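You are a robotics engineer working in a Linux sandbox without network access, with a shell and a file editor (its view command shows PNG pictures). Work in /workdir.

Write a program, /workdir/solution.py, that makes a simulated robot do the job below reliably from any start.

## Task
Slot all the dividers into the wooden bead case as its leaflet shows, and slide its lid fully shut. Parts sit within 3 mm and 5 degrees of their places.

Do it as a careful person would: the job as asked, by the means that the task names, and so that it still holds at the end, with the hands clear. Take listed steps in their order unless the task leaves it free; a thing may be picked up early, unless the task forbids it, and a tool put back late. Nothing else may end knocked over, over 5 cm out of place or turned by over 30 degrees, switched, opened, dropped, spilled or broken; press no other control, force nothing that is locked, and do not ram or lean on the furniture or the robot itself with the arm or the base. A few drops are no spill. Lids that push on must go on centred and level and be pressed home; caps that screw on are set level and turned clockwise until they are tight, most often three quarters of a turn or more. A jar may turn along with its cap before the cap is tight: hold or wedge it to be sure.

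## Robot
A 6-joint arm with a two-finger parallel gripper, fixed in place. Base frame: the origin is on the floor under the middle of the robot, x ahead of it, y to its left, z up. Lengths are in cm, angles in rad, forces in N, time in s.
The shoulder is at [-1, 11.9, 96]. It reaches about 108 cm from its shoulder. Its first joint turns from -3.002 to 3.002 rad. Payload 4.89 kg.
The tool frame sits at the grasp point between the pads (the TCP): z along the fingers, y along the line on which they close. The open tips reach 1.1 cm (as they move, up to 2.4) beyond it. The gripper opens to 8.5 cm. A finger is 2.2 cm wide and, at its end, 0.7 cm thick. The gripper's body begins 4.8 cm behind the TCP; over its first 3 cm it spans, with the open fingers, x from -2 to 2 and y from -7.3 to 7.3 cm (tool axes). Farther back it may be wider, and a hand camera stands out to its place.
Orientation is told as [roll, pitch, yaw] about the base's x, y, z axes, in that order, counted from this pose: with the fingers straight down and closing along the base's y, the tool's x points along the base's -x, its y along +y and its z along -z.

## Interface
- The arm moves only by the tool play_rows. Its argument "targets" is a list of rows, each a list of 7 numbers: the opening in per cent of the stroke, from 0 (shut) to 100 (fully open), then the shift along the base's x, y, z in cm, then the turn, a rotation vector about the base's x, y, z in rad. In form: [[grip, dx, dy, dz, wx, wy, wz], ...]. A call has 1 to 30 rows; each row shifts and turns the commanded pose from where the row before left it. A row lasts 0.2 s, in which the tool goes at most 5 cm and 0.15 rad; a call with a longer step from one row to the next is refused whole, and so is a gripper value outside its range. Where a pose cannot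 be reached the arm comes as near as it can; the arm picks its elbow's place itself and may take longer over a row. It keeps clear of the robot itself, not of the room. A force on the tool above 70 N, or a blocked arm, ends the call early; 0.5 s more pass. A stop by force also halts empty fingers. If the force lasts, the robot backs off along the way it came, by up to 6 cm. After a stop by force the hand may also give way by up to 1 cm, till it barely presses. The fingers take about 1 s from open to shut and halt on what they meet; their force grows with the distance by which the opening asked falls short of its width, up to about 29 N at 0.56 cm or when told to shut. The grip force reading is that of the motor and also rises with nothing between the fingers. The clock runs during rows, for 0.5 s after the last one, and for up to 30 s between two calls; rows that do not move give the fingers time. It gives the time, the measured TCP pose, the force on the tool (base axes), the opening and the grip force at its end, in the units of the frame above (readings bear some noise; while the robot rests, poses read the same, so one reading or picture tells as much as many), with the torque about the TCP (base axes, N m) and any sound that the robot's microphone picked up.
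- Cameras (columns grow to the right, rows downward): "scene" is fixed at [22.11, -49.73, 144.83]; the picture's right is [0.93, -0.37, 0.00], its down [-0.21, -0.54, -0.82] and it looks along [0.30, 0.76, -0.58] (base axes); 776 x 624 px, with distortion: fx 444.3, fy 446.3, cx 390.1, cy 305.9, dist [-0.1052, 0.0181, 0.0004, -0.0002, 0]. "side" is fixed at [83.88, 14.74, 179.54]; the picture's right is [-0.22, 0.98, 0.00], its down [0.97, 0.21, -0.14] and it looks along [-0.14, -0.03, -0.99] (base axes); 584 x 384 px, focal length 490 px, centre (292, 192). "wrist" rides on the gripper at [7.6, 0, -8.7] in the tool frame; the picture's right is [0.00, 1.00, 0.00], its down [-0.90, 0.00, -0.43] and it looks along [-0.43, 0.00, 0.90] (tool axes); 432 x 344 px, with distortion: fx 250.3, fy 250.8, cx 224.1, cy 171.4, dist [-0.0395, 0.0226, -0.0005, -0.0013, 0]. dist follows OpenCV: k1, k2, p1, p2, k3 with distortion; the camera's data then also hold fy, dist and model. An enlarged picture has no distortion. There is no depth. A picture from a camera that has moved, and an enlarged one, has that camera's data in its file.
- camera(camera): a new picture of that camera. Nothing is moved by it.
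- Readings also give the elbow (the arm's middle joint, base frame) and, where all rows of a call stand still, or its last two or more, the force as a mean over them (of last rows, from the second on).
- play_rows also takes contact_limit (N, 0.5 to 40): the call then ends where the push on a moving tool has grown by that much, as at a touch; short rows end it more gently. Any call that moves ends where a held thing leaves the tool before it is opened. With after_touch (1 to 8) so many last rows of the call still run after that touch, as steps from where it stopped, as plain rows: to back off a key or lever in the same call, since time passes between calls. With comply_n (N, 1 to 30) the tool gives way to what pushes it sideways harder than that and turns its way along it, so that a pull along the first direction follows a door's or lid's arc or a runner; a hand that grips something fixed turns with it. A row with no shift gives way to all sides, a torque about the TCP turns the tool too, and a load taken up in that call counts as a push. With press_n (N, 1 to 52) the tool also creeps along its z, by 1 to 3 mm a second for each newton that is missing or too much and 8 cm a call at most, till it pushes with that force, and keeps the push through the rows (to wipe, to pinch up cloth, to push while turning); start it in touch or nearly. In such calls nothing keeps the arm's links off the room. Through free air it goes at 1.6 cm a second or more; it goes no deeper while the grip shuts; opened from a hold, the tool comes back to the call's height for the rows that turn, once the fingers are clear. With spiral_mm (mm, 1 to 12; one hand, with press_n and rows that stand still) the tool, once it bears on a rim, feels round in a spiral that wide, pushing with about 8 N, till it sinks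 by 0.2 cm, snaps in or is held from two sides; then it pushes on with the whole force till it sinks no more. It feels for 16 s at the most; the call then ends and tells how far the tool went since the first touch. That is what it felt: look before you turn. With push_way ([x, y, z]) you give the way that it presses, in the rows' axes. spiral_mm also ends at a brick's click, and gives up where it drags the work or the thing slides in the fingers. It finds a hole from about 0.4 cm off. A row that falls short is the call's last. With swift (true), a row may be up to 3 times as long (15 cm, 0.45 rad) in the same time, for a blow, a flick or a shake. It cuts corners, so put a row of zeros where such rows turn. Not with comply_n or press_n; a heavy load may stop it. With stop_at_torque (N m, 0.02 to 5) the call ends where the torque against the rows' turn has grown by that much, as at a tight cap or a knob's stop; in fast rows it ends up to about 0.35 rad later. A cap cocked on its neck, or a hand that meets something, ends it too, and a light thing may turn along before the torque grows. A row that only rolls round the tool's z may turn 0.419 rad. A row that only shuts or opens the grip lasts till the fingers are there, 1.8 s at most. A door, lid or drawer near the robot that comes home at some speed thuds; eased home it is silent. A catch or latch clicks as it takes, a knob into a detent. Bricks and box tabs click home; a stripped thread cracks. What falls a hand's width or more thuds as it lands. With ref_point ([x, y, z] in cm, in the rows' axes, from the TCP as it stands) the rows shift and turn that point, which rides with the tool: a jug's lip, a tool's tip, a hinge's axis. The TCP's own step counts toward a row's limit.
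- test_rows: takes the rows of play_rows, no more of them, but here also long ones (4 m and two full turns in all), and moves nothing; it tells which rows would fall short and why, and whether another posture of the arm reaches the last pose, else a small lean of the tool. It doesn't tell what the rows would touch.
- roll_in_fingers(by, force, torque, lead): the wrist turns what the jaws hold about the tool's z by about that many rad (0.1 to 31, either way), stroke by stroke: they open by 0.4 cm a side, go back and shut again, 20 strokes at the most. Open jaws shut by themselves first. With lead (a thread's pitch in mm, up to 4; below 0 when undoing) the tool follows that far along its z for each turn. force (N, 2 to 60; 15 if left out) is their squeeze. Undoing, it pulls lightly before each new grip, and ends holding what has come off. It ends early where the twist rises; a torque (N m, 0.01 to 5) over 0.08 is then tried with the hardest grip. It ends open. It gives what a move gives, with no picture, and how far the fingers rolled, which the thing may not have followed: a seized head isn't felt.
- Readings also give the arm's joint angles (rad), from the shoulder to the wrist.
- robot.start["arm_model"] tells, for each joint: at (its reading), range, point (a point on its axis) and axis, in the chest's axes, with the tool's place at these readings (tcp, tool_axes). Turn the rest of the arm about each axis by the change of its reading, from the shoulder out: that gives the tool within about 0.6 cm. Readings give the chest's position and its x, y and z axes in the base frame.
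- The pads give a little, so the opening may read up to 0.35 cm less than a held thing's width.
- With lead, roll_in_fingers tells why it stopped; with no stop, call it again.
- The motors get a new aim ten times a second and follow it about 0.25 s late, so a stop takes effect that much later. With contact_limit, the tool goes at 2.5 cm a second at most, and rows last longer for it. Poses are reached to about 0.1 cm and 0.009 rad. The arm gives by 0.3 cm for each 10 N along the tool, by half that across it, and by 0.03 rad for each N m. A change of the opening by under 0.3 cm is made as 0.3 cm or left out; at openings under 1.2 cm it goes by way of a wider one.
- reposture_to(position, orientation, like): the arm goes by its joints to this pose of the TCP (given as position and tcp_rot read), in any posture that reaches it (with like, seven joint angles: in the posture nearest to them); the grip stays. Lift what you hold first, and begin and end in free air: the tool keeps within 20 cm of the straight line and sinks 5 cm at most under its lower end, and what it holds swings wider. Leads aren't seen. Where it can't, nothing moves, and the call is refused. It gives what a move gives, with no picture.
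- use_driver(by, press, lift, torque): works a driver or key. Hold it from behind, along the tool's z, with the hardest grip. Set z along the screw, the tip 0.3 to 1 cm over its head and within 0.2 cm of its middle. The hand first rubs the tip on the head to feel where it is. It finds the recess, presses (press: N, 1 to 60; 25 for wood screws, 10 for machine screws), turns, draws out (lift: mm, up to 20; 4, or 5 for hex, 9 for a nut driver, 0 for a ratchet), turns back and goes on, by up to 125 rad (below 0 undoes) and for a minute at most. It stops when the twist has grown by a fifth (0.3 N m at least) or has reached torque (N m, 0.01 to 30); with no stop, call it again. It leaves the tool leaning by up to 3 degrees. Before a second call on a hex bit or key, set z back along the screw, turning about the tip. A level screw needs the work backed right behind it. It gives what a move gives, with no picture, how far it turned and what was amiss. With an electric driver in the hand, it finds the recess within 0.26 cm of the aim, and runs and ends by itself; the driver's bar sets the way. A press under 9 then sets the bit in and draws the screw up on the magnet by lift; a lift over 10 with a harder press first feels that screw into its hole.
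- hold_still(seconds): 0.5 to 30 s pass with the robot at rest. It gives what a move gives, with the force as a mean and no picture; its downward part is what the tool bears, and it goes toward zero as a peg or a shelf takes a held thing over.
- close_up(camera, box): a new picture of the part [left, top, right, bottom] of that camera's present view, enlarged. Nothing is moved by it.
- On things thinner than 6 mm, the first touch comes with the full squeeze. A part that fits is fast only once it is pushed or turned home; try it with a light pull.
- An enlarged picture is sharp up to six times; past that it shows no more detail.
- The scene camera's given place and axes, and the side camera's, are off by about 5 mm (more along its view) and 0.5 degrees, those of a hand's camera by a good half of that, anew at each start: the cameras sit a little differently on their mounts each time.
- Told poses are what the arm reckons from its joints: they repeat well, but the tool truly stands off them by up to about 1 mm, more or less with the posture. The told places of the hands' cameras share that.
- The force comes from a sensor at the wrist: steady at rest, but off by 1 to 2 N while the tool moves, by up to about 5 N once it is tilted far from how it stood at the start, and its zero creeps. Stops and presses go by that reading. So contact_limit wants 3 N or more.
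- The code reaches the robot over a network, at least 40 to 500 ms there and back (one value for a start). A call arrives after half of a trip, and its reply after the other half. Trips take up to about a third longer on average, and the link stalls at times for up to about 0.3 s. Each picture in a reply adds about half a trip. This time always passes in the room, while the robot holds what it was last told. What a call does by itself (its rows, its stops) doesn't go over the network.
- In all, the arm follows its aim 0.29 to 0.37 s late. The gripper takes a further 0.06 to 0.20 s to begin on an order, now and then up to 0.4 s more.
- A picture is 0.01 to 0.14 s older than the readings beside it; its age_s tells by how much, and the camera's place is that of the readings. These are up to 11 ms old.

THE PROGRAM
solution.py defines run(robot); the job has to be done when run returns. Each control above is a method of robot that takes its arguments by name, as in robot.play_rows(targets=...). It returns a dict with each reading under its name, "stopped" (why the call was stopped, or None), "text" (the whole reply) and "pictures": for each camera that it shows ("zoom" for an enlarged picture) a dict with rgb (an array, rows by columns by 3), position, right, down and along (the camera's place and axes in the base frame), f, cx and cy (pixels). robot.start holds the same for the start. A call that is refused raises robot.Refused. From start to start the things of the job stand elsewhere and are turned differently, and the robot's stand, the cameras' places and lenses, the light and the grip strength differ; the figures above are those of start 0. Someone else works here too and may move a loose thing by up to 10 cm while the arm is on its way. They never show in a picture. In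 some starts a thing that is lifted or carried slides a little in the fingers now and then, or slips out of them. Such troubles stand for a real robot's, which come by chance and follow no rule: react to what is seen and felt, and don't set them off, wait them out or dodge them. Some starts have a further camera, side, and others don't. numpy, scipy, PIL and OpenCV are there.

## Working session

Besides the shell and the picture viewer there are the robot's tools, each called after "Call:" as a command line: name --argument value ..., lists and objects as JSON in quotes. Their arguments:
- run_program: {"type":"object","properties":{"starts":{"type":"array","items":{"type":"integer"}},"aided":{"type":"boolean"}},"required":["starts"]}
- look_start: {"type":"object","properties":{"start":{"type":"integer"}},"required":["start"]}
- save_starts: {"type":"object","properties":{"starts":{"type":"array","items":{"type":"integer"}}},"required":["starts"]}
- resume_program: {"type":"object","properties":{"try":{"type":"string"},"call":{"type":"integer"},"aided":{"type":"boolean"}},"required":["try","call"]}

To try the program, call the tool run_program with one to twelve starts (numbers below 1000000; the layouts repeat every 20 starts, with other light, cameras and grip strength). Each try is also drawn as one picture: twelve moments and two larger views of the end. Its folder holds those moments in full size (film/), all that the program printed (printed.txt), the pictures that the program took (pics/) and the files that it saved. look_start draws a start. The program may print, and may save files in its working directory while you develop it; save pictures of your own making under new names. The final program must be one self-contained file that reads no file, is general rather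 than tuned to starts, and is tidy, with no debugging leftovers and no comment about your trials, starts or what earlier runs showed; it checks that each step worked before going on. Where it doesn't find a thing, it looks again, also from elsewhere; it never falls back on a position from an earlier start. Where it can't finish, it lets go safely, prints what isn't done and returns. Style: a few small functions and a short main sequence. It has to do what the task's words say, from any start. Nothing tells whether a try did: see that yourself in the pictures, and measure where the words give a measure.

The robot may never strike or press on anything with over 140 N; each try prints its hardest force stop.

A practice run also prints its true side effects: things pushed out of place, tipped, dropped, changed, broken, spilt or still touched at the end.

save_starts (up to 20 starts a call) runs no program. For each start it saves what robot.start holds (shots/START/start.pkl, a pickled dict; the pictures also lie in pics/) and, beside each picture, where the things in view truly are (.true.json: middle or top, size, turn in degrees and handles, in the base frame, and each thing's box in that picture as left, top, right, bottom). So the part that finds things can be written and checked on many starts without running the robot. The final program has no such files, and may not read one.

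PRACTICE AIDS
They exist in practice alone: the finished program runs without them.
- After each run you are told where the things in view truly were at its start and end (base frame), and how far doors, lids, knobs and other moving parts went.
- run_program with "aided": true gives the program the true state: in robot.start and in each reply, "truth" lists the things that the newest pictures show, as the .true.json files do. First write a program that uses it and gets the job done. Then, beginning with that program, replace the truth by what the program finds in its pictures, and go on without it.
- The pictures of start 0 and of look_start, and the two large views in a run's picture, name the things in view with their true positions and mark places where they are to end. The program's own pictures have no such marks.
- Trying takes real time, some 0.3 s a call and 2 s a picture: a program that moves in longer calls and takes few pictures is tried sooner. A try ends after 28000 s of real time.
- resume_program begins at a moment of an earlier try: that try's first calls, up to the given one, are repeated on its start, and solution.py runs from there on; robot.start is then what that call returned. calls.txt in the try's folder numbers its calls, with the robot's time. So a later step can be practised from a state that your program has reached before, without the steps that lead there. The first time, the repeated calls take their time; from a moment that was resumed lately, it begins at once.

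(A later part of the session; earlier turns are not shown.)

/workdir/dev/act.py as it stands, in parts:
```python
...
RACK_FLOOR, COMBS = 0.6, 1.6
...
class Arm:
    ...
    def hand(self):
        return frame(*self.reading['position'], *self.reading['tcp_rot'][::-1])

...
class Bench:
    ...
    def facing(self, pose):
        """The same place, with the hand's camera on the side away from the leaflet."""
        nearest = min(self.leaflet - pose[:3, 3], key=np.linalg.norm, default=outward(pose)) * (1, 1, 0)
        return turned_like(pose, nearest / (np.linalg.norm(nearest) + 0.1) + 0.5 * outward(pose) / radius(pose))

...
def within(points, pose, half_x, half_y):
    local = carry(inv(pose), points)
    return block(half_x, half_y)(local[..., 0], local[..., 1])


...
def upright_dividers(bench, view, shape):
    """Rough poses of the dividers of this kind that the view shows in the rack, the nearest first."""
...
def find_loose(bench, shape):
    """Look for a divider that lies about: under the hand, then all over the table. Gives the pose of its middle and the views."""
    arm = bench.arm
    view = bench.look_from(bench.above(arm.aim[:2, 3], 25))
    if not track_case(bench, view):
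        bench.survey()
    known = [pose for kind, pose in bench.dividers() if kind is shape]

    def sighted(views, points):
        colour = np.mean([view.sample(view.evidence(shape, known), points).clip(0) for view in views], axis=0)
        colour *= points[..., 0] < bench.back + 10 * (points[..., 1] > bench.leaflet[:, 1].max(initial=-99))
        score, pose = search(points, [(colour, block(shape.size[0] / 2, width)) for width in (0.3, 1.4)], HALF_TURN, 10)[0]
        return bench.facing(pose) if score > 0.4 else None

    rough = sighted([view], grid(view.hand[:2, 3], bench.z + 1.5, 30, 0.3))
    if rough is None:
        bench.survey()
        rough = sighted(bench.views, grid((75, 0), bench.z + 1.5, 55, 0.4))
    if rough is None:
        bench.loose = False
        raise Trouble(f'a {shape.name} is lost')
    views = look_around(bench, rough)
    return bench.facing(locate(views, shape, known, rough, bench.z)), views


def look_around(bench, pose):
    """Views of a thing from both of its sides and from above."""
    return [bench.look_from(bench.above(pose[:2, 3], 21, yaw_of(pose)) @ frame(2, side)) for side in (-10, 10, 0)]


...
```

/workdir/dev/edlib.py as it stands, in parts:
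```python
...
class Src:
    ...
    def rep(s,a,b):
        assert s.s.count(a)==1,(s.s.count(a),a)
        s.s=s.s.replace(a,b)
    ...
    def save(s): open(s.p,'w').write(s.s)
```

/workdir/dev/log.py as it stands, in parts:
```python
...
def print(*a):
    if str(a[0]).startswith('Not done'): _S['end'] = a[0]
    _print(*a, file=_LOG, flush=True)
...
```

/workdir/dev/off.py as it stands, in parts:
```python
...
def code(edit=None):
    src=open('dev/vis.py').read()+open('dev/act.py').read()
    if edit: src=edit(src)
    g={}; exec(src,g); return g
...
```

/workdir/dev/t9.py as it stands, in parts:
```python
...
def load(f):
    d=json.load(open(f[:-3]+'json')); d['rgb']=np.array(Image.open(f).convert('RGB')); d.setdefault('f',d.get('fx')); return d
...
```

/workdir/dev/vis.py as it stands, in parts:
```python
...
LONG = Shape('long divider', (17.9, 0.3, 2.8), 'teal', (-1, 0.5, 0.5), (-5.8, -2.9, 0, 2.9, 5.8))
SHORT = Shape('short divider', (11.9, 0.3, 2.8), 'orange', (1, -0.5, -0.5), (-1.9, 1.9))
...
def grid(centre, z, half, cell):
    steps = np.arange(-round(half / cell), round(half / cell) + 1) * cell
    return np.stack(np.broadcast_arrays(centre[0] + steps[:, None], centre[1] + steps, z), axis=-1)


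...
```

```bash
cd /workdir && cat dev/vis.py; cat dev/log.py dev/inj.py dev/inj_lid.py dev/sum.sh dev/c.sh dev/edlib.py
```

```text
from collections import namedtuple
from contextlib import suppress
from itertools import product

import cv2
import numpy as np
from scipy.ndimage import gaussian_filter1d, label, map_coordinates
from scipy.spatial.transform import Rotation
from scipy.stats import qmc

inv = np.linalg.inv

# Sizes in cm. A thing's frame lies in the middle of its underside, x along its length.
LEDGE = 3.35
Shape = namedtuple('Shape', 'name size material tint notches')
CASE = Shape('case', (19.8, 13.2, 4.2), 'wood', (1, -1, 0), ())
LONG = Shape('long divider', (17.9, 0.3, 2.8), 'teal', (-1, 0.5, 0.5), (-5.8, -2.9, 0, 2.9, 5.8))
SHORT = Shape('short divider', (11.9, 0.3, 2.8), 'orange', (1, -0.5, -0.5), (-1.9, 1.9))
HANDLE = Shape('lid', (4.8, 1.3, 1.6), 'wood', (1, -0.5, -0.5), ())


def frame(x=0., y=0., z=0., yaw=0., pitch=0., roll=0.):
    pose = np.eye(4)
    pose[:3, :3] = Rotation.from_euler('xyz', [roll, pitch, yaw]).as_matrix()
    pose[:3, 3] = x, y, z
    return pose


def carry(pose, points):
    return np.asarray(points, float) @ pose[:3, :3].T + pose[:3, 3]


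def yaw_of(pose):
    return np.arctan2(pose[1, 0], pose[0, 0])


def wrap(angle, period=2 * np.pi):
    return (angle + period / 2) % period - period / 2


def table_colour(rgb):
    rgb = cv2.blur(rgb.astype(np.float32), (5, 5)).reshape(-1, 3) + 2
    rgb = rgb[(rgb[:, 1] > 50) & (rgb[:, 2] < rgb[:, 1])]
    green = rgb[:, 1] / (rgb[:, 0] + rgb[:, 2] / 2)
    return np.median(rgb[green > np.percentile(green, 82)], axis=0)


def classes(rgb):
    """Masks of the materials in colours that are scaled so that the table is grey."""
    red, blue = (np.log((rgb[..., i] + 2) / (rgb[..., 1] + 2)) for i in (0, 2))
    lit = rgb.max(axis=-1) > 25
    return {'table': lit & (abs(red - 0.02) < 0.11) & (abs(blue) < 0.13),
            'white': lit & (red > 0.13) & (red < 0.34) & (blue > 0.03),
            'wood': lit & (red > 0.27) & (red < 0.58) & (blue < -0.12) & (blue > -0.62),
            'haze': np.clip(blue, -0.02, 0.08) * 12 * (abs(red) < 0.13),
            'faint teal': np.clip((-red - 0.1) / 0.3, 0, 1),
            'faint orange': np.clip((red - 0.45) / 0.25, 0, 1) * (blue < -0.25),
            'teal': (red < -0.3) * np.clip(rgb @ LONG.tint / 60, 0, 1),
            'orange': ((red > 0.54) & (blue < -0.3)) * np.clip(rgb @ SHORT.tint / 100, 0, 1)}


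class View:
    """A picture of the hand's camera, with the pose of the hand that took it."""

    def __init__(self, picture, hand, white, mount):
        self.rgb = picture['rgb'] * (100 / white)
        self.hand, self.mount = hand, mount
        self.told = np.eye(4)
        self.told[:3] = np.transpose([picture[k] for k in ('right', 'down', 'along', 'position')])
        self.focal = np.array([picture['f'], picture.get('fy', picture['f'])])
        self.centre = np.array([picture['cx'], picture['cy']])
        self.dist = np.zeros(5) if picture.get('dist') is None else picture['dist']

    @property
    def camera(self):
        return self.told @ self.mount

    def pixels(self, points, camera=None):
        local = carry(inv(self.camera if camera is None else camera), points)
        x, y = (local[..., i] / np.maximum(local[..., 2], 0.1) for i in (0, 1))
        k1, k2, p1, p2, k3 = self.dist
        r = np.minimum(x * x + y * y, 2)
        gain = 1 + r * (k1 + r * (k2 + r * k3))
        bent = (x * gain + 2 * p1 * x * y + p2 * (r + 2 * x * x), y * gain + 2 * p2 * x * y + p1 * (r + 2 * y * y))
        return np.stack(bent, axis=-1) * self.focal + self.centre

    def shows(self, pixels):
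        """Which pixels lie in the picture and clear of the nearly shut fingers."""
        x, y = np.moveaxis((pixels - self.centre) / self.focal, -1, 0)
        fingers = (y > 0.05) & (abs(x + 0.03) < np.maximum(0.25, 1.75 * (y - 0.15)))
        return ((pixels >= 1) & (pixels <= np.array(self.rgb.shape[1::-1]) - 2)).all(axis=-1) & ~fingers

    def colours(self, pixels):
        where = [pixels[..., 1] - 0.5, pixels[..., 0] - 0.5]
        return np.stack([map_coordinates(self.rgb[..., i], where, order=1, mode='nearest') for i in range(3)], axis=-1)

    def plan(self, points):
        """Materials and colours at these points of the room; nothing is set where they don't show."""
        pixels = self.pixels(points)
        seen = self.shows(pixels)
        rgb = self.colours(pixels)
        return {name: 1. * mask * seen for name, mask in dict(classes(rgb), seen=True).items()}

    def evidence(self, shape, known):
        """A picture that is positive where the thing's colour shows and no known thing accounts for it,
        and negative where another colour shows."""
        covered = np.zeros(self.rgb.shape[:2], np.uint8)
        box = np.array(list(product((-0.5, 0.5), (-0.5, 0.5), (0, 1)))) * np.add(shape.size, (0.4, 0.4, 0.1))
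        for pose in known:
            cv2.fillConvexPoly(covered, cv2.convexHull(self.pixels(carry(pose, box)).clip(-9999, 9999).astype(np.int32)), 1)
        shown = self.shows(np.dstack(np.indices(covered.shape)[::-1]))
        return np.float32(np.where(classes(self.rgb)[shape.material] > 0.15, 1. - covered, -0.7) * shown)

    def sample(self, image, points):
        return cv2.remap(image, np.float32(self.pixels(points) - 0.5), None, cv2.INTER_LINEAR)


def grid(centre, z, half, cell):
    steps = np.arange(-round(half / cell), round(half / cell) + 1) * cell
    return np.stack(np.broadcast_arrays(centre[0] + steps[:, None], centre[1] + steps, z), axis=-1)


def search(points, layers, yaws, reach):
    """Best level poses for a pattern, as (score, pose). A layer is a map and the zone (of x, y) it is averaged on."""
    cell = points[1, 0, 0] - points[0, 0, 0]
    around = grid((0, 0), 0, reach, cell)
    best, turn = np.full(points.shape[:2], -np.inf), np.zeros(points.shape[:2])
    for yaw in yaws:
        local = carry(frame(yaw=-yaw), around)
        score = 0
        for image, zone in layers:
            kernel = zone(local[..., 0], local[..., 1]).astype(np.float32)
            score = score + cv2.filter2D(image.astype(np.float32), -1, kernel / kernel.sum(), borderType=cv2.BORDER_CONSTANT)
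        turn[score > best] = yaw
        best = np.maximum(best, score)
    peaks = np.argwhere(best >= cv2.dilate(best, np.ones((2 * round(2 / cell) + 1,) * 2)))
    peaks = sorted(map(tuple, peaks), key=lambda at: -best[at])[:12]
    return [(best[at], frame(*points[at], turn[at])) for at in peaks]


def block(half_x, half_y, hole=(0, 0), at=(0, 0)):
    """The zone of a rectangle, with or without a hole."""
    def zone(x, y):
        x, y = abs(x - at[0]), abs(y - at[1])
        return (x <= half_x) & (y <= half_y) & ~((x < hole[0]) & (y < hole[1]))
    return zone


def outline(shape, eye):
    """Points on the outline of a box as seen from eye, with directions along and out of it."""
    size = np.array(shape.size)
    ends = np.array([[-0.5, -0.5, 0], [0.5, 0.5, 1]]) * size
    facing = [eye < ends[0], eye > ends[1]]
    found = []
    for along, a, b in ((0, 1, 2), (1, 2, 0), (2, 0, 1)):
        count = int(np.clip(size[along] / 0.25, 6, 50))
        for i, j in ((0, 0), (0, 1), (1, 0), (1, 1)):
            if facing[i][a] != facing[j][b]:
                edge = np.zeros((3, count, 3))
                margin = min(0.3, size[along] / 3)
                edge[0, :, along] = np.linspace(ends[0, along] + margin, ends[1, along] - margin, count)
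                edge[0, :, a], edge[0, :, b] = ends[i, a], ends[j, b]
                edge[1, :, along], edge[2, :, a], edge[2, :, b] = 1, 2 * i - 1, 2 * j - 1
                found.append(edge)
    points, along, out = np.concatenate(found, axis=1)
    if shape is CASE:
        low = points[:, 1] < -5.6
        points[low, 2] = np.minimum(points[low, 2], LEDGE)
    return points, along, out


def find_edges(view, shape, pose, mount, reach):
    """For each point of the outline: the pixel where the thing's colour ends, and whether there is one."""
    camera = view.told @ mount
    points, along, out = outline(shape, carry(inv(pose), camera[:3, 3]))
    at, ahead, beside = (view.pixels(carry(pose, points + 0.05 * d), camera) for d in (0, along, out))
    normal = (ahead - at)[:, ::-1] * (1, -1)
    normal *= (np.sign(np.sum(normal * (beside - at), axis=1)) / (np.linalg.norm(normal, axis=1) + 1e-9))[:, None]
    span = max(3., reach * view.focal[0] / np.linalg.norm(camera[:3, 3] - pose[:3, 3]))
    steps = np.arange(-span - 3, span + 3.1, 0.5)
    track = at[:, None] + steps[:, None] * normal[:, None]
    rgb = view.colours(track)
    fall = -gaussian_filter1d(rgb @ shape.tint, 1.6, axis=1, order=1) * view.shows(track)
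    if shape is CASE:
        fall *= np.roll(classes(rgb)['table'], -6, axis=1)
    rows, peak = np.arange(len(at)), 6 + np.argmax((fall * (1 - 0.3 * abs(steps) / span))[:, 6:-6], axis=1)
    before, top, after = (fall[rows, peak + k] for k in (-1, 0, 1))
    shift = steps[peak] + 0.25 * np.clip((before - after) / np.minimum(before - 2 * top + after, -1e-6), -1, 1)
    shown = view.shows(at - 3 * normal) & view.shows(at + 3 * normal)
    return points[shown], along[shown], normal[shown], (at + shift[:, None] * normal)[shown], (top > 1.5)[shown]


Fit = namedtuple('Fit', 'pose mount share counts error')


def fit(views, shape, pose, slack, reaches, mount_slack=(0,) * 6):
    """Lay the thing's outline on its edges in the views. slack tells how far each of x, y, z, yaw, pitch and roll
    may be off; mount_slack tells the same for the camera on its mount."""
    slack = np.r_[slack, mount_slack]
    free = slack > 0

    def unpack(values):
        full = np.zeros(12)
        full[free] = values * slack[free]
        return pose @ frame(*full[:6]), views[0].mount @ frame(*full[6:])

    def misses(values):
        placed, mount = unpack(values)
        return np.concatenate([np.sum((view.pixels(carry(placed, points), view.told @ mount) - edge) * normal, axis=1)
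                               + 99 * ~sharp for view, (points, _, normal, edge, sharp) in zip(views, edges)])

    values = np.zeros(free.sum())
    for reach in reaches:
        edges = [find_edges(view, shape, *unpack(values), reach) for view in views]
        sharp = np.concatenate([e[4] for e in edges])
        miss = misses(values)
        slope = np.stack([(misses(values + 0.01 * step) - miss) / 0.01 for step in np.eye(len(values))], axis=1)
        change = np.zeros(len(values))
        for scale in np.geomspace(30 * reach, 0.3 + 2 * reach, 8):
            weighted = slope.T * sharp / (1 + ((miss + slope @ change) / scale) ** 2)
            change = -np.linalg.solve(weighted @ slope + np.eye(len(values)), weighted @ miss + values)
        values = values + change
    off = abs(misses(values))
    good = off < 1
    counts = np.concatenate([e[1] for e in edges])[good].sum(axis=0)
    return Fit(*unpack(values), good.sum() / max(len(good), 1), counts, np.mean(np.minimum(np.r_[off, 1], 1) ** 2))


def fit_lengthwise(view, shape, pose):
    """Slide a thing along itself to where its colour ends in the view, and there lay it on its outline."""
    x = np.arange(-2.5, 2.5, 0.05) - shape.size[0] / 2
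    eye = carry(inv(pose), view.camera[:3, 3])
    pixels = view.pixels(carry(pose, np.c_[x, 0 * x, shape.size[2] * (x < eye[0])]))
    shown = pixels[:, 1] > min(1, pixels[-20, 1])
    colour = np.log(view.colours(pixels[shown]) + 5) @ shape.tint
    end = np.argmax(np.cumsum(0.8 * np.median(colour[-15:]) - colour))
    shift = x[shown][end] + shape.size[0] / 2
    return fit([view], shape, pose @ frame(shift if end else min(shift, 0)), (0.5, 0.1, 0, 0.01, 0, 0), (0.3, 0.15))


def locate(views, shape, known, rough, table):
    """The pose of the middle of a thing that lies anyhow: where it covers the most of its colour in all views."""
    size = np.array(shape.size)
    body = (qmc.Halton(3, scramble=False).random(100) - 0.5) * (size + 0.08)
    images = [view.evidence(shape, known) for view in views]
    random = np.random.default_rng(0)

    def cover(guesses):
        turns = Rotation.from_euler('xyz', guesses[:, :2:-1]).as_matrix()
        points = body @ turns.transpose(0, 2, 1) + guesses[:, None, :3]
        total = np.minimum(guesses[:, 2] - abs(turns[:, 2]) @ size / 2 - table + 0.1, 0) * 0.02
        for view, image in zip(views, images):
            ray = guesses[:, :3] - view.camera[:3, 3]
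            area = abs(np.einsum('ni,nij->nj', ray, turns)) @ (size.prod() / size) / np.linalg.norm(ray, axis=1) ** 3
            total += area * view.sample(image, points).mean(axis=1)
        return total

    results = []
    for height, roll in product((1, 3.5), (0.3, np.pi / 2, -0.3)):
        mean = np.array([*rough[:2, 3], table + height, yaw_of(rough), 0, roll])
        spread = np.diag([1, 1, 1, 0.1, 0.15, 0.35]) ** 2
        for _ in range(16):
            guesses = random.multivariate_normal(mean, spread, 300)
            best = guesses[np.argsort(-cover(guesses))[:30]]
            spread = 0.3 * spread + 0.7 * (best - mean).T @ (best - mean) / len(best)
            mean = best.mean(axis=0)
        results.append(mean)
    best = results[np.argmax(cover(np.array(results)))]
    return frame(*best[:5], wrap(best[5], np.pi))


def notch_contrast(views, shape, pose, heights):
    """How far the divider's colour fades at its notches, at these heights over the pose."""
    shift, notch, height, side = np.meshgrid(np.arange(-0.4, 0.41, 0.05), shape.notches, heights, (-0.5, 0, 0.5), indexing='ij')
    points = carry(pose, np.stack([shift + notch + side, 0 * shift, height], axis=-1))
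    strength = np.maximum([view.colours(view.pixels(points)) @ shape.tint for view in views], 5)
    fade = 1 - strength[..., 1] / strength[..., ::2].min(axis=-1)
    return np.clip(fade, 0, 1).mean(axis=(0, 2, 3)).max()


# ---- development instrumentation ----
import functools, traceback, pickle
_LOG = open('log.txt', 'w'); _print = print; _NOTES = []; _S = dict(drop=0, n=0, stray=0); _INJECT = {}
_rng = np.random.default_rng()
def print(*a):
    if str(a[0]).startswith('Not done'): _S['end'] = a[0]
    _print(*a, file=_LOG, flush=True)
class _Spy:
    def __init__(s, r): s.r = r; s.start = r.start; s.Refused = r.Refused; s.n = 0; s.last = r.start; s.truth = []; _S['spy'] = s
    def __getattr__(s, name):
        def call(**kw):
            s.n += 1
            skip = _S.pop('skip', 0)
            if name == 'play_rows' and _S['drop'] and not skip:
                j = min(_S['drop'], len(kw['targets'])); _S['drop'] = 0
                rows = [list(r) for r in kw['targets'][:j]]
                for r in rows[-3:]: r[0] = _S.get('open', 12)
                s.r.play_rows(targets=rows); s.n += 1
                r = dict(s.r.play_rows(targets=[[0, 0, 0, 0, 0, 0, 0]])); r['stopped'] = f'INJECTED in row {j}: the held thing left the tool'
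            else: r = getattr(s.r, name)(**kw)
            if 'position' in r:
                s.last = r
                extra = [l for l in r['text'].split('\n') if not l.startswith(('t:', 'position', 'tcp_rot', 'ft_', 'wrist_t', 'finger_', 'grasp_', 'joint', 'elbow', 'chest', 'mean force', 'stopped in row'))]
                print(f"  {s.n} t{r['t']} n{len(kw.get('targets', []))}", r['position'], r['tcp_rot'], 'F', r['ft_force'], 'gap', r['finger_gap'], (r['stopped'] or '')[:50], *extra)
            else:
                msg = ''; s.truth = r.get('truth', [])
                for t in s.truth:
                    k = t['name']
                    if k in ('long divider', 'short divider', 'sliding lid'):
                        h = frame(*s.last['position'], *s.last['tcp_rot'][::-1]); loc = carry(inv(h), t['centre'])
                        if np.linalg.norm(loc) < 7 and s.last['finger_gap'] < 1.5 and (abs(loc[1]) < 0.7 or 'lid' in k): msg += f" HELD {k} {loc.round(2).tolist()} yaw {t['yaw']} tilt {t['tilt']}"
                    if k == 'wooden bead case': msg += f" CASE {t['centre'][:2]} {t['yaw']} {t['tilt']}"
                    if k not in ('long divider', 'short divider', 'sliding lid', 'wooden bead case'):
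                        now = np.r_[t['centre'], t['yaw'] / 5, t.get('tilt', 0) / 5]; old = _S.setdefault('T' + k, (now, s.n))
                        if np.abs(now - old[0]).max() > 0.12: print('MOVED', k, (now - old[0]).round(2).tolist(), 'since', old[1])
                        _S['T' + k] = (now, s.n)
                print(f'  {s.n} {name}', msg)
            return r
        return call
def _p(T): return f'{T[:3,3].round(2).tolist()} {np.degrees(angles(T)).round(1).tolist()}'
_fit = fit
def fit(views, shape, pose, slack, *a, **k):
    f = _fit(views, shape, pose, slack, *a, **k)
    d = inv(pose) @ f.pose
    print(f'    fit {shape.name} {_p(f.pose)} d {_p(d)} share {f.share:.2f} n {f.counts.astype(int).tolist()} err {f.error:.3f}' + (f' mount {_p(f.mount)}' if len(views) > 2 else ''))
    return f
_search = search
def search(*a, **k):
    r = _search(*a, **k); print('    search', [(round(float(s), 2), p[:2, 3].round(1).tolist(), round(np.degrees(yaw_of(p)))) for s, p in r[:3]]); return r
_locate = locate
def locate(views, shape, known, rough, table):
    r = _locate(views, shape, known, rough, table); _S['stray'] += 1
    ts = [t for t in _S['spy'].truth if shape.name in t['name']]
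    t = min(ts, key=lambda t: np.linalg.norm(np.array(t['centre']) - r[:3, 3]), default=None)
    print('LOCATE', _S['stray'], shape.name, _p(r), 'TRUE', t and (t['centre'], t['yaw'], t['tilt']))
    pickle.dump(dict(views=[vars(v) for v in views], shape=shape.name, known=known, rough=rough, table=table, pose=r, truth=_S['spy'].truth, case=_S['bench'].case, dividers=[(s.name, p) for s, p in _S['bench'].dividers()]), open(f"stray{_S['stray']:02d}.pkl", 'wb'))
    return r
_nc = notch_contrast
def notch_contrast(views, shape, pose, heights):
    r = _nc(views, shape, pose, heights); print('NOTCH', shape.name, heights, round(r, 2)); return r
def _trace(name):
    f = globals()[name]
    def g(*a, **k):
        if isinstance(a[0], Bench): _S['bench'] = a[0]
        print('>', name, *[x.name for x in a if hasattr(x, 'tint')])
        try: r = f(*a, **k)
        except Trouble as e:
            if not hasattr(e, 'told'): e.told = 1; print('! TROUBLE in', name, e); _NOTES.append(str(e)[:60])
            raise
        if isinstance(r, np.ndarray) and r.shape == (4, 4): print('<', name, _p(r))
        if name == 'find_handle': print('HANDLE', _p(inv(a[0].case) @ r))
        if isinstance(r, float): print('<', name, round(r, 2))
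        if name in _INJECT and _rng.random() < _INJECT[name]:
            _S['drop'] = int(_rng.integers(4, 17)); _S['open'] = 26 if name == 'take_handle' else 12
            if name == 'take_handle': _INJECT[name] *= 0.7; _S['skip'] = 1
        return r
    globals()[name] = g
for _n in ('true_up sight_rack fill_slot press_home find_handle calibrate find_case find_rack take_divider slot_in shut_lid take_handle enter_lid push_lid make_room stand_up set_down drag_case sight_handle nudge pick_up find_loose').split():
    if _n in globals(): _trace(_n)
_run = run
def run(robot):
    try: _run(_Spy(robot))
    except Trouble as e: _print('ENDED', e); print('ENDED', e)
    except Exception: print(traceback.format_exc()); _print(traceback.format_exc()[-300:])
    else: _print(_S.get('end', 'FINISHED')); print(_S.get('end', 'FINISHED'))
    _print(len(_NOTES), 'troubles')
_INJECT['take_divider'] = 0.5
_INJECT['take_handle'] = 1.0
#!/bin/bash
for d in "$@"; do echo "== $d"; grep -E "^(LOCATE|NOTCH|! TROUBLE|> (stand_up|set_down|nudge|take_divider|take_handle|drag_case)|HANDLE|ENDED|FINISHED|Trace|Not)" $d/log.txt | grep -v 'held as it should' | sed -E 's/ ?(long|short) divider//g; s/! TROUBLE in/!/; s/NOTCH \(0.5, 1\)/U/; s/NOTCH \(-0.5, -1\)/L/; s/NOTCH \[[0-9.]*\]/top/; s/; the comm.*//; s/the held thing left the tool/LEFT/' | awk '/^LOCATE|take_divider|take_handle/{printf "\n"} {printf "%s | ", $0}' | cut -c1-${W:-260}; echo; done
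#!/bin/bash
sed -E 's/ T \[[^]]*\]//; s/stopped in row ([0-9]+): the force on the tool.*/STOP\1/; s/ t[0-9.]+ n/ n/; s/ CASE \[[^]]*\] [-0-9.]+ [0-9]+//; s/(long|short) divider/\1/; s/, /,/g; s/\] \[0.0,0.0,0.0\]/]/' | cut -c1-${W:-170}
import re
class Src:
    def __init__(s,p): s.p=p; s.s=open(p).read()
    def rep(s,a,b):
        assert s.s.count(a)==1,(s.s.count(a),a)
        s.s=s.s.replace(a,b)
    def fn(s,name,new):
        i=s.s.index('\ndef '+name+'(')+1
        m=re.search(r'\n\n\n(?=\S)',s.s[i:])
        j=i+m.start() if m else len(s.s.rstrip('\n'))
        s.s=s.s[:i]+new.strip('\n')+s.s[j:] if new.strip() else s.s[:i]+s.s[j+3:]
    def save(s): open(s.p,'w').write(s.s)
```

```bash
cd /workdir && sed -n 292,346p dev/act.py; ls runs | tail -20
```

```text
        for pose in case_candidates(points, view.plan(points)):
            found = fit([view], CASE, turned_like(pose, bench.case[:3, 0]), LEVEL, (2, 1, 0.5, 0.2))
            if is_case(found):
                bench.case = found.pose
                return
    raise Trouble('the case is not in sight')


def find_rack(bench, shape):
    bench.survey()
    points, plan = bench.chart(2)
    colour = plan[shape.material] * ~within(points, bench.case, 12, 9) * ~bench.wall
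    bench.front_divider = raised(search(points, [(colour, block(7, 7)), (colour, block(3, 3))], [0], 7)[0][1], -2)


def upright_dividers(bench, view, shape):
    """Rough poses of the dividers of this kind that the view shows in the rack, the nearest first."""
    length = shape.size[0] / 2
    points = grid(bench.front_divider[:2, 3], bench.z + RACK_FLOOR + shape.size[2], 24, 0.15)
    colour = view.plan(points)['faint ' + shape.material] * ~within(points, bench.case, 10.4, 7.1)
    layers = [(colour, block(length, 0.16)), (-0.5 * colour, block(length + 1, 1.5, (length + 0.2, 1.1)))]
    poses = []
    for score, pose in search(points, layers, np.radians(np.arange(0, 180, 2)), length + 2):
        if score > 0.35 and all(abs(pose[:3, 0] @ other[:3, 0]) > 0.98 and not within(pose[:3, 3], other, length, 2) for other in poses):
            poses.append(raised(pose, -shape.size[2]))
    return sorted(poses, key=radius)


def sight_rack(bench, shape):
    """Look at the rack from straight over the nearest divider of this kind. The farthest of all marks the rack's end."""
    for _ in range(4):
        if bench.front_divider is None:
            find_rack(bench, shape)
        view = bench.look_from(raised(bench.front_divider @ frame(2), 25))
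        poses = upright_dividers(bench, view, shape)
        if not poses:
            bench.front_divider = None
            continue
        offset = inv(bench.front_divider) @ poses[0]
        bench.front_divider = bench.facing(poses[0])
        if abs(offset[0, 3]) < 1.5 and abs(offset[1, 3]) < 7 and abs(offset[1, 0]) < 0.2:
            bench.standing = {kind: poses if kind is shape else upright_dividers(bench, view, kind) for kind in (LONG, SHORT)}
            last = max(sum(bench.standing.values(), []), key=radius)
            bench.rack = min((last @ frame(y=y, z=-RACK_FLOOR) for y in (-9, 9)), key=radius)
            return
    bench.standing[shape], bench.loose = [], True
    raise Trouble(f'no {shape.name} is in the rack')


def ajar(shape):
    return (shape.size[1] + 1) / STROKE * 100


def grasp(arm, shape, pose):
    """Come down on a thing and shut the fingers; gives its pose in the hand."""
020_start116
020_start117
021_start120
021_start129
021_start135
021_start139
022_start129
022_start135
023_start142
023_start147
023_start149
023_start153
023_start155
023_start157
024_start141
024_start144
024_start146
024_start148
024_start158
024_start175
```

```bash
cd /workdir && head -40 runs/024_start146/log.txt | dev/c.sh; echo ------; grep -n "missed the lid" runs/024_start148/log.txt; n=$(grep -n "missed the lid" runs/024_start148/log.txt | head -1 | cut -d: -f1); sed -n "$((n-50)),$((n+25))p" runs/024_start148/log.txt | dev/c.sh
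```

```text
> calibrate
  1 n1 [45.79,-4.0,100.45] [0.0,0.0,0.002] F [0.2,-0.1,0.1] gap 1.32 
  2 n6 [48.0,-20.06,113.0] [0.003,-0.3,-0.004] F [0.2,0.6,-0.3] gap 1.32 
  3 camera 
  4 n8 [48.03,4.98,113.02] [-0.002,-0.298,-0.003] F [0.8,0.4,0.1] gap 1.32 
  5 camera 
  6 n8 [47.97,29.91,113.01] [-0.004,-0.298,-0.003] F [0.2,0.3,-0.3] gap 1.32 
  7 camera 
    search [(2.82,[78.0,-10.0],160),(1.44,[78.0,20.5],152),(1.26,[105.0,-25.5],136)]
  8 n25 [78.01,-10.07,98.05] [-0.002,-0.002,-0.003] F [-0.3,0.5,0.0] gap 1.32 
  9 camera 
    fit case [78.24,-9.84,73.14] [159.7,0.0,0.0] d [-0.17,-0.24,0.14] [-0.3,0.0,0.0] share 1.00 n [91,55,0] err 0.017
  10 n5 [78.23,-9.91,81.16] [-0.003,-0.002,-0.003] F [-0.1,-0.2,0.4] gap 0.0 
  11 n30 [78.26,-9.96,79.66] [-0.003,-0.002,-0.003] F [-0.6,0.1,0.8] gap 0.0 STOP12
  12 n4 [76.17,-9.8,88.82] [0.004,0.003,0.005] F [-0.1,0.3,0.1] gap 1.28 
  13 camera 
  14 n10 [78.64,-8.89,93.89] [0.003,0.005,1.208] F [-0.4,0.0,0.2] gap 1.28 
  15 camera 
  16 n10 [78.25,-9.8,101.85] [0.002,0.002,-0.002] F [0.1,-0.1,-0.5] gap 1.28 
  17 camera 
  18 n10 [78.62,-10.68,93.9] [0.007,0.005,-1.201] F [0.0,-0.4,0.2] gap 1.28 
  19 camera 
    fit case [77.31,-9.46,76.88] [157.6,0.0,0.0] d [1.0,-0.03,0.0] [-2.1,0.0,0.0] share 0.04 n [0,22,0] err 0.976 mount [0.02,0.02,0.02] [-0.0,0.0,0.0]
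    fit case [77.26,-9.46,76.88] [-21.1,0.0,0.0] d [-1.06,0.02,0.0] [-0.8,0.0,0.0] share 0.04 n [0,22,0] err 0.968 mount [0.01,0.01,0.02] [-0.0,0.0,0.0]
! TROUBLE in calibrate the views of the case disagree
  20 n1 [78.6,-10.69,93.9] [-0.002,0.002,-1.199] F [-0.1,0.0,0.1] gap 1.28 
> calibrate
  21 n2 [78.6,-10.68,99.98] [-0.002,0.002,-1.199] F [0.2,0.0,0.2] gap 1.28 
  22 n10 [48.01,-19.94,112.98] [-0.005,-0.306,0.001] F [0.3,0.6,0.3] gap 1.28 
  23 camera 
  24 n8 [48.02,5.02,113.01] [-0.009,-0.302,0.002] F [0.6,0.0,-0.1] gap 1.28 
  25 camera 
  26 n8 [47.96,29.99,112.96] [-0.011,-0.302,0.002] F [0.2,0.6,-0.1] gap 1.28 
  27 camera 
    search [(2.81,[76.0,-14.5],160),(1.44,[78.0,20.5],152),(1.26,[105.0,-25.5],136)]
  28 n27 [76.0,-14.62,97.9] [0.0,-0.003,0.0] F [-0.4,-0.4,0.5] gap 1.28 
  29 camera 
    fit case [74.08,-13.69,73.15] [161.2,0.0,0.0] d [2.08,-0.11,0.15] [1.2,0.0,0.0] share 0.98 n [93,60,0] err 0.034
  30 n5 [74.1,-13.73,81.1] [-0.002,-0.002,0.0] F [-0.2,0.0,0.6] gap 0.0 
  31 n30 [74.13,-13.73,76.77] [-0.002,-0.003,0.0] F [-0.6,0.0,1.2] gap 0.0 STOP30
------
582:! TROUBLE in take_handle the fingers missed the lid
  320 n27 [60.51,-32.01,97.99] [0.007,-0.001,0.005] F [0.0,-0.2,-1.2] gap 1.29 
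  321 camera 
    search [(1.0,[60.8,-32.0],80),(1.0,[60.8,-31.7],84),(0.56,[68.9,-38.3],136)]
  322 n16 [71.04,-31.73,94.92] [0.007,0.002,1.396] F [0.5,-0.4,-0.2] gap 1.29 
  323 camera 
  324 n6 [51.3,-28.28,94.96] [0.0,0.002,1.396] F [0.7,-0.8,-1.0] gap 1.29 
  325 camera 
  326 n3 [61.18,-30.01,94.97] [0.007,0.002,1.396] F [0.2,-0.4,-0.5] gap 1.29 
  327 camera 
LOCATE 4 lid [60.82,-31.84,75.23] [79.7,2.6,45.3] TRUE ([56.8,-31.5,74.9],83.0,0)
    fit lid [60.79,-31.82,74.26] [83.1,-2.5,0.9] d [0.07,0.03,-0.01] [3.3,-5.1,0.8] share 0.96 n [112,36,30] err 0.200 mount [-0.17,0.38,-0.13] [-0.0,-0.0,-0.1]
    fit lid [60.81,-31.84,74.23] [83.2,0.0,0.0] d [-0.02,-0.02,0.0] [0.1,0.0,0.0] share 0.96 n [112,36,30] err 0.218 mount [-0.17,0.38,-0.13] [-0.0,-0.0,-0.1]
< sight_handle [60.81,-31.84,74.23] [83.2,0.0,0.0]
< find_handle [60.81,-31.84,74.23] [83.2,0.0,0.0]
HANDLE [5.6,-26.52,0.3] [93.9,0.0,0.0]
> make_room
  328 n2 [61.15,-29.99,100.04] [0.004,0.003,1.396] F [-0.6,-0.6,-1.3] gap 1.29 
  329 n11 [47.95,-19.95,113.0] [0.003,-0.302,-0.002] F [1.1,-1.5,-0.2] gap 1.29 
  330 camera 
  331 n8 [48.01,4.97,113.03] [0.0,-0.298,0.0] F [0.7,-1.1,-1.2] gap 1.29 
  332 camera 
  333 n8 [47.97,29.94,113.03] [0.002,-0.298,0.0] F [1.1,-1.2,-0.4] gap 1.29 
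  334 camera 
> find_case
  335 n19 [60.16,-4.83,96.0] [0.012,-0.001,0.0] F [0.7,-0.3,-1.0] gap 1.29 
  336 camera 
    fit case [60.24,-4.75,73.93] [-10.7,0.0,0.0] d [0.01,-0.01,0.0] share 1.00 n [88,50,0] err 0.023
> find_handle
> sight_handle
  337 n9 [60.76,-31.94,97.95] [0.005,-0.002,0.0] F [0.1,-0.6,-1.4] gap 1.29 
  338 camera 
    search [(1.0,[60.8,-31.8],80),(0.65,[69.5,-38.7],112),(0.0,[60.5,-20.1],24)]
  339 n16 [70.96,-31.68,94.95] [0.011,-0.002,1.396] F [0.3,0.1,-0.7] gap 1.29 
  340 camera 
  341 n6 [51.23,-28.17,94.96] [0.004,-0.002,1.396] F [0.0,-0.4,-0.9] gap 1.29 
  342 camera 
  343 n3 [61.14,-29.95,94.99] [0.01,-0.002,1.397] F [0.6,0.1,-0.8] gap 1.29 
  344 camera 
LOCATE 5 lid [60.84,-31.76,75.05] [81.3,0.5,-49.1] TRUE ([56.8,-31.5,74.9],83.0,0)
    fit lid [60.8,-31.79,74.24] [83.3,-3.3,0.5] d [-0.03,0.04,0.14] [2.0,-3.8,0.5] share 0.96 n [113,36,30] err 0.223 mount [-0.17,0.38,-0.13] [-0.0,-0.0,-0.1]
    fit lid [60.8,-31.84,74.23] [83.3,0.0,0.0] d [-0.04,-0.01,0.0] [-0.0,0.0,0.0] share 0.94 n [113,36,26] err 0.214 mount [-0.17,0.38,-0.13] [-0.0,-0.0,-0.1]
< sight_handle [60.8,-31.84,74.23] [83.3,0.0,0.0]
< find_handle [60.8,-31.84,74.23] [83.3,0.0,0.0]
HANDLE [5.57,-26.52,0.3] [93.9,0.0,0.0]
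> enter_lid
> take_handle
  345 n6 [60.76,-31.89,79.47] [0.003,0.0,1.457] F [0.0,-0.8,-0.5] gap 2.87 
  346 n6 [60.78,-31.91,76.99] [0.002,0.002,1.457] F [0.8,-0.2,-0.6] gap 2.87 
  347 n1 [60.77,-31.9,76.98] [0.002,0.002,1.457] F [0.8,-0.4,-0.8] gap 0.0 
  348 n1 [60.77,-31.9,76.98] [0.002,0.0,1.457] F [0.9,-0.5,-0.5] gap 2.27 
! TROUBLE in take_handle the fingers missed the lid
  349 n8 [60.72,-31.87,84.4] [0.002,0.002,1.457] F [0.4,-1.0,-1.3] gap 2.27 
> shut_lid
> find_case
  350 n25 [60.15,-4.75,95.94] [0.002,0.0,-0.001] F [0.2,-0.3,-1.1] gap 2.27 
  351 camera 
    fit case [60.28,-4.73,73.93] [-10.7,0.0,0.0] d [0.04,0.02,0.0] [-0.0,0.0,0.0] share 1.00 n [88,50,0] err 0.022
> find_handle
> sight_handle
  352 n9 [60.72,-31.91,97.92] [0.002,0.0,-0.001] F [0.1,0.1,-0.7] gap 2.27 
  353 camera 
    search [(1.0,[64.4,-25.8],84),(1.0,[64.4,-25.5],80),(1.0,[64.7,-25.5],84)]
  354 n20 [74.5,-24.91,94.95] [0.007,0.0,1.464] F [0.6,-0.4,-1.1] gap 2.27 
  355 camera 
  356 n6 [54.55,-22.85,94.93] [0.001,0.0,1.465] F [0.3,0.6,-1.4] gap 2.27 
  357 camera 
  358 n3 [64.59,-23.92,94.9] [0.009,0.0,1.465] F [0.1,-0.1,-0.7] gap 2.27 
  359 camera 
LOCATE 6 lid [64.57,-25.59,75.06] [84.8,3.4,-44.6] TRUE ([60.5,-25.4,74.9],85.0,0)
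    fit lid [64.56,-25.57,74.22] [85.3,-2.8,0.5] d [0.07,0.01,0.12] [0.5,-6.2,0.5] share 0.97 n [114,35,32] err 0.205 mount [-0.17,0.38,-0.13] [-0.0,-0.0,-0.1]
    fit lid [64.56,-25.59,74.23] [85.3,0.0,0.0] d [-0.03,-0.01,0.0] [-0.1,0.0,0.0] share 0.92 n [113,30,28] err 0.215 mount [-0.17,0.38,-0.13] [-0.0,-0.0,-0.1]
< sight_handle [64.56,-25.59,74.23] [85.3,0.0,0.0]
< find_handle [64.56,-25.59,74.23] [85.3,0.0,0.0]
HANDLE [8.07,-19.71,0.3] [96.0,0.0,0.0]
> enter_lid
> take_handle
```

```bash
cd /workdir && grep -n -A8 "> sight_rack" runs/024_start146/log.txt | dev/c.sh | head -70; cat dev/pic.py dev/mont.py dev/off.py
```

```text
53:> sight_rack long
54-> find_rack long
55-  40 n3 [74.47,-14.58,99.97] [-0.002,0.0,-1.197] F [-0.4,0.1,0.0] gap 1.28 
56-  41 n10 [48.07,-19.98,112.95] [-0.002,-0.302,0.002] F [0.9,0.7,-0.2] gap 1.28 
57-  42 camera 
58-  43 n8 [48.03,5.01,113.01] [-0.004,-0.297,0.0] F [0.3,0.2,0.4] gap 1.28 
59-  44 camera 
60-  45 n8 [48.04,29.95,112.92] [-0.004,-0.297,0.0] F [0.6,0.2,-0.1] gap 1.28 
61-  46 camera 
--
553:> sight_rack long
554-  377 n30 [77.08,23.38,93.49] [-0.005,0.003,1.154] F [-0.1,-0.3,-0.1] gap 1.28 
555-  378 n2 [77.12,23.37,99.52] [-0.005,0.003,1.154] F [-0.1,0.4,-0.5] gap 1.28 
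556-  379 camera 
557-    search [(0.98,[84.6,17.5],64),(0.06,[94.9,21.5],178),(0.0,[84.3,45.6],64)]
558-  380 n3 [85.39,19.23,99.56] [-0.004,0.005,1.119] F [-0.2,0.3,-0.1] gap 1.28 
559-  381 camera 
560-    search [(0.87,[84.9,17.3],66),(0.04,[74.2,13.0],178),(0.04,[78.3,21.8],178)]
561-    search [(0.9,[74.6,22.3],66),(0.9,[71.8,23.5],68),(0.72,[87.7,15.7],66)]
--
663:> sight_rack short
664-  450 n30 [85.67,19.19,99.47] [0.0,0.0,1.156] F [0.2,-0.4,-0.2] gap 1.28 
665-  451 camera 
666-    search [(0.9,[74.4,22.2],66),(0.9,[71.7,23.6],66),(0.89,[79.6,19.7],66)]
667-  452 n5 [72.52,25.47,99.57] [-0.002,0.0,1.156] F [0.0,0.0,0.0] gap 1.28 
668-  453 camera 
669-    search [(0.93,[87.0,16.6],62),(0.92,[81.7,19.0],64),(0.85,[79.0,20.2],66)]
670-  454 n1 [71.67,23.83,99.57] [0.0,-0.002,1.121] F [0.2,-0.7,0.1] gap 1.28 
671-  455 camera 
--
716:> sight_rack short
717-  480 n20 [71.68,24.17,99.48] [-0.003,0.0,1.149] F [0.1,-0.1,-0.2] gap 1.28 
718-  481 camera 
719-    search [(0.93,[86.8,16.5],62),(0.91,[81.6,18.7],64),(0.85,[78.9,19.9],64)]
720-    search [(0.0,[49.9,-2.3],0),(0.0,[49.9,-2.1],0),(0.0,[49.9,-2.0],0)]
721-  482 n6 [73.74,21.35,81.79] [-0.003,0.0,1.149] F [0.3,0.1,0.4] gap 1.28 
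722-  483 camera  HELD short [1.16,0.25,-5.79] yaw -115.0 tilt 0
723-    fit short [73.63,21.84,74.59] [65.7,0.0,0.0] d [0.0,0.35,0.0] [-0.3,0.0,0.0] share 0.67 n [42,0,0] err 0.365
724-    fit short [73.64,21.8,74.52] [70.0,0.5,-7.4] d [-0.04,0.51,0.0] [4.0,0.0,-0.0] share 0.22 n [14,0,0] err 0.830
--
762:> sight_rack short
763-  505 n22 [74.76,23.63,99.54] [-0.001,0.004,1.152] F [0.1,-0.1,0.4] gap 1.28 
764-  506 camera 
765-    search [(0.93,[87.0,16.3],64),(0.88,[81.7,19.0],64),(0.73,[78.9,19.8],66)]
766-    search [(0.0,[54.9,-4.2],0),(0.0,[54.9,-4.1],0),(0.0,[54.9,-3.9],0)]
767-  507 n6 [78.73,19.39,81.78] [0.0,0.005,1.152] F [-0.1,-0.1,0.3] gap 1.28 
768-  508 camera  HELD short [0.82,-0.27,-5.78] yaw -115.0 tilt 0
769-    fit short [79.59,20.51,74.59] [65.4,0.0,0.0] d [0.98,-0.32,0.0] [-0.6,0.0,0.0] share 1.00 n [32,6,22] err 0.185
770-    fit short [79.63,20.5,74.61] [66.2,0.0,-7.4] d [0.99,-0.18,0.0] [0.2,0.0,-0.0] share 0.60 n [22,6,5] err 0.555
--
816:> sight_rack short
817-  537 n20 [79.68,21.59,99.51] [0.003,0.004,1.154] F [0.4,-0.2,-0.3] gap 1.28 
818-  538 camera 
819-    search [(0.88,[87.1,16.4],64),(0.67,[82.0,18.0],66),(0.05,[72.6,18.7],156)]
820-    search [(0.0,[58.0,-6.1],0),(0.0,[58.0,-5.9],0),(0.0,[58.0,-5.8],0)]
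821-  539 n6 [81.88,17.52,81.78] [0.003,0.002,1.154] F [0.0,-0.5,0.1] gap 1.28 
822-  540 camera  HELD short [1.27,0.3,-5.78] yaw -115.0 tilt 0
823-    fit short [81.7,18.1,74.59] [66.0,0.0,0.0] d [-0.0,0.38,0.0] share 0.65 n [41,0,0] err 0.402
824-    fit short [81.68,18.06,74.52] [70.5,0.6,-7.4] d [-0.05,0.57,0.0] [4.5,0.0,-0.0] share 0.19 n [12,0,0] err 0.850
--
865:> sight_rack short
866-  564 n20 [82.78,19.8,99.49] [0.002,0.0,1.155] F [0.1,-0.3,-0.4] gap 1.28 
867-  565 camera 
868-    search [(0.73,[87.1,16.2],66),(0.16,[83.8,21.0],154),(0.06,[78.0,16.3],156)]
869-    search [(0.0,[63.1,-7.9],0),(0.0,[63.1,-7.7],0),(0.0,[63.1,-7.6],0)]
870-  566 n6 [86.96,15.8,81.84] [0.002,-0.002,1.155] F [-0.1,0.2,0.5] gap 1.28 
871-  567 camera  HELD short [0.66,-0.3,-5.84] yaw -114.0 tilt 0
872-    fit short [87.72,16.8,74.59] [65.6,0.0,0.0] d [0.83,-0.26,0.0] [-0.4,0.0,0.0] share 1.00 n [34,6,22] err 0.159
873-    fit short [87.76,16.79,74.6] [66.5,0.1,-7.4] d [0.83,-0.11,0.0] [0.5,0.0,-0.0] share 0.58 n [22,6,5] err 0.558
import sys,glob
def pic(run,call):
    cams=[int(l.split()[0]) for l in open(run+'/calls.txt') if l.split()[-1]=='camera']
    fs=sorted((f for f in glob.glob(run+'/pics/*_wrist.png') if not f.split('/')[-1].startswith('000')),key=lambda f:int(f.split('/')[-1].split('_')[0]))
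    return fs[cams.index(call)] if len(fs)==len(cams) else (len(fs),len(cams))
if __name__=='__main__':
    print(*[pic('runs/'+a.split(':')[0],int(a.split(':')[1])) for a in sys.argv[1:]])
import sys
from PIL import Image
out=sys.argv[1]; c=int(sys.argv[2]); sc=float(sys.argv[3])
ims=[Image.open(f).convert('RGB') for f in sys.argv[4:]]
ims=[i.resize((int(i.width*sc),int(i.height*sc)),Image.LANCZOS) for i in ims]
W=max(i.width for i in ims);H=max(i.height for i in ims)
M=Image.new('RGB',(W*c,H*((len(ims)+c-1)//c)))
for k,i in enumerate(ims): M.paste(i,(k%c*W,k//c*H))
M.save(out)
import re,json,glob,numpy as np
from PIL import Image
def code(edit=None):
    src=open('dev/vis.py').read()+open('dev/act.py').read()
    if edit: src=edit(src)
    g={}; exec(src,g); return g
def shots(run,g):
    """yield dict(call, view maker, context, next lines)"""
    lines=open(run+'/log.txt').read().split('\n')
    fs=sorted((f for f in glob.glob(run+'/pics/*_wrist.png') if not f.split('/')[-1].startswith('000')),key=lambda f:int(f.split('/')[-1].split('_')[0]))
    def pic(f):
        d=json.load(open(f[:-3]+'json')); d['rgb']=np.array(Image.open(f).convert('RGB'))
        d.setdefault('f',d.get('fx')); return d
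    white=g['table_colour'](np.vstack([pic(f)['rgb'] for f in fs[:3]]))
    ms=[(float(re.search(r'err ([0-9.]+)',l)[1]),eval('('+l.split('mount ')[1].replace('] [','],[')+')')) for l in lines if ' mount ' in l and 'fit case' in l]
    m=min(ms)[1]; mount=g['frame'](*m[0],*np.radians(m[1]))
    k=0; ctx=None
    for i,l in enumerate(lines):
        if l.startswith('> '): ctx=l[2:]
        r=re.match(r'  \d+ t[0-9.]+ n\d+ (\[[^]]*\]) (\[[^]]*\])',l)
        if r: hand=g['frame'](*eval(r[1]),*eval(r[2])[::-1])
        r=re.match(r'  (\d+) camera',l)
        if r:
            f=fs[k]; k+=1
            yield dict(call=int(r[1]),line=l,next=lines[i+1:i+3],ctx=ctx,hand=hand,file=f,view=(lambda f=f,hand=hand,G=g:G['View'](pic(f),hand,white,mount)))
```

```bash
cd /workdir && cp dev/act.py dev/act_v5.py && python3 - <<'E'
import sys; sys.path.insert(0,'dev')
from edlib import Src
s=Src('dev/act.py')
s.rep("points = grid(bench.front_divider[:2, 3], bench.z + RACK_FLOOR + shape.size[2], 24, 0.15)","points = grid(view.hand[:2, 3], bench.z + RACK_FLOOR + shape.size[2], 26, 0.15)")
s.rep("""    views = look_around(bench, rough)
    return bench.facing(locate""","""    views = look_around(bench, rough)
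    if shape is LONG and within(rough[:3, 3], bench.rack, 16, 18):
        note_hidden(bench, views, SHORT)
    return bench.facing(locate""")
s.rep("""def ajar(shape):""",'''def note_hidden(bench, views, shape):
    """Add the standing dividers that others hid from the view over the rack."""
    for view in views:
        for pose in upright_dividers(bench, view, shape):
            if not any(within(pose[:3, 3], other, 6, 1.8) for other in bench.standing[shape]):
                bench.standing[shape].append(pose)


def ajar(shape):''')
s.save()
E
cat > dev/t15.py <<'E'
import sys,pickle,glob,numpy as np
sys.path.insert(0,'dev')
from off import code
g=code()
for f in sorted(glob.glob('runs/024_start14[16]/stray*.pkl')):
    d=pickle.load(open(f,'rb'))
    if d['shape']!='long divider': continue
    views=[]
    for v in d['views']:
        o=g['View'].__new__(g['View']); o.__dict__.update(v); views.append(o)
    class B: pass
    b=B(); b.z=d['table']; b.case=d['case']; b.standing={g['SHORT']:[p for n,p in d['dividers'] if n.startswith('short')]}
    n=len(b.standing[g['SHORT']])
    g['note_hidden'](b,views,g['SHORT'])
    tr=[t['centre'][:2] for t in d['truth'] if t['name']=='short divider']
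    print(f,n,[p[:2,3].round(1).tolist() for p in b.standing[g['SHORT']][n:]],'true',tr)
E
python3 dev/t15.py
```

```text
runs/024_start141/stray01.pkl 5 [] true [[65.0, 38.7], [67.9, 39.2], [73.8, 40.3], [76.8, 40.8], [82.7, 41.9]]
runs/024_start141/stray02.pkl 5 [] true [[65.0, 38.7], [67.9, 39.2], [73.8, 40.3], [76.8, 40.8], [82.7, 41.9]]
runs/024_start141/stray03.pkl 5 [] true [[65.0, 38.7], [67.9, 39.2], [73.8, 40.3], [76.8, 40.8], [82.7, 41.9]]
runs/024_start141/stray04.pkl 5 [] true [[65.0, 38.7], [67.9, 39.2], [73.8, 40.3], [76.8, 40.8], [82.7, 41.9]]
runs/024_start141/stray05.pkl 5 [[108.3, -12.5], [109.4, -9.5]] true [[65.0, 38.7], [67.9, 39.2], [73.8, 40.3], [76.8, 40.8], [82.7, 41.9]]
runs/024_start146/stray01.pkl 3 [[74.0, 22.6], [79.4, 20.0]] true [[70.8, 24.0], [73.6, 22.7], [79.0, 20.2], [81.8, 19.0], [87.2, 16.5]]
runs/024_start146/stray02.pkl 3 [[74.0, 22.7], [79.4, 20.0]] true [[70.8, 24.0], [73.6, 22.7], [79.0, 20.2], [81.8, 19.0], [87.2, 16.5]]
runs/024_start146/stray03.pkl 3 [[74.0, 22.7], [79.4, 20.0]] true [[70.8, 24.0], [73.6, 22.7], [79.0, 20.2], [81.8, 19.0], [87.2, 16.5]]
runs/024_start146/stray04.pkl 3 [[74.0, 22.5], [79.4, 19.9]] true [[70.9, 24.0], [73.6, 22.8], [79.1, 20.3], [81.8, 19.0], [87.3, 16.5]]
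runs/024_start146/stray05.pkl 3 [[74.0, 22.6], [79.4, 20.1]] true [[70.9, 24.0], [73.6, 22.8], [79.0, 20.2], [81.8, 19.0], [87.2, 16.5]]
runs/024_start146/stray06.pkl 3 [[73.9, 22.5], [79.5, 20.3]] true [[70.9, 24.0], [73.6, 22.8], [79.0, 20.2], [81.8, 19.0], [87.3, 16.5]]
runs/024_start146/stray07.pkl 3 [[74.0, 22.6], [79.4, 20.0]] true [[70.9, 24.0], [73.6, 22.7], [79.0, 20.2], [81.8, 19.0], [87.2, 16.5]]
runs/024_start146/stray08.pkl 3 [[73.9, 22.3], [79.4, 20.1]] true [[70.9, 24.0], [73.6, 22.7], [79.0, 20.2], [81.8, 19.0], [87.2, 16.5]]
runs/024_start146/stray09.pkl 3 [[74.0, 22.6], [79.4, 20.2]] true [[70.9, 24.0], [73.6, 22.7], [79.0, 20.2], [81.8, 19.0], [87.2, 16.5]]
runs/024_start146/stray10.pkl 3 [[74.5, 22.4]] true [[71.3, 23.8], [74.0, 22.5], [79.6, 20.0], [82.2, 18.8], [87.6, 16.3]]
runs/024_start146/stray11.pkl 3 [[74.4, 22.3]] true [[71.3, 23.8], [74.1, 22.5], [79.6, 20.0], [82.2, 18.8], [87.6, 16.3]]
runs/024_start146/stray12.pkl 3 [[74.4, 22.2]] true [[71.3, 23.8], [74.1, 22.6], [79.6, 20.0], [82.2, 18.8], [87.6, 16.3]]
runs/024_start146/stray13.pkl 3 [[74.6, 22.3]] true [[71.3, 23.8], [74.0, 22.5], [79.6, 20.0], [82.2, 18.8], [87.6, 16.3]]
runs/024_start146/stray14.pkl 3 [[74.5, 22.0]] true [[71.3, 23.8], [74.0, 22.5], [79.6, 20.0], [82.2, 18.8], [87.6, 16.3]]
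runs/024_start146/stray15.pkl 3 [[74.5, 22.4]] true [[71.3, 23.8], [74.1, 22.5], [79.6, 20.0], [82.2, 18.8], [87.6, 16.3]]
runs/024_start146/stray16.pkl 3 [[74.5, 22.1]] true [[71.3, 23.8], [74.0, 22.5], [79.6, 19.9], [82.2, 18.7], [87.6, 16.3]]
runs/024_start146/stray17.pkl 3 [[79.4, 19.6]] true [[71.3, 23.8], [74.0, 22.5], [79.6, 19.9], [82.2, 18.7], [87.6, 16.3]]
runs/024_start146/stray18.pkl 5 [] true [[71.3, 23.8], [74.0, 22.5], [79.6, 19.9], [82.2, 18.7], [87.6, 16.3]]
```

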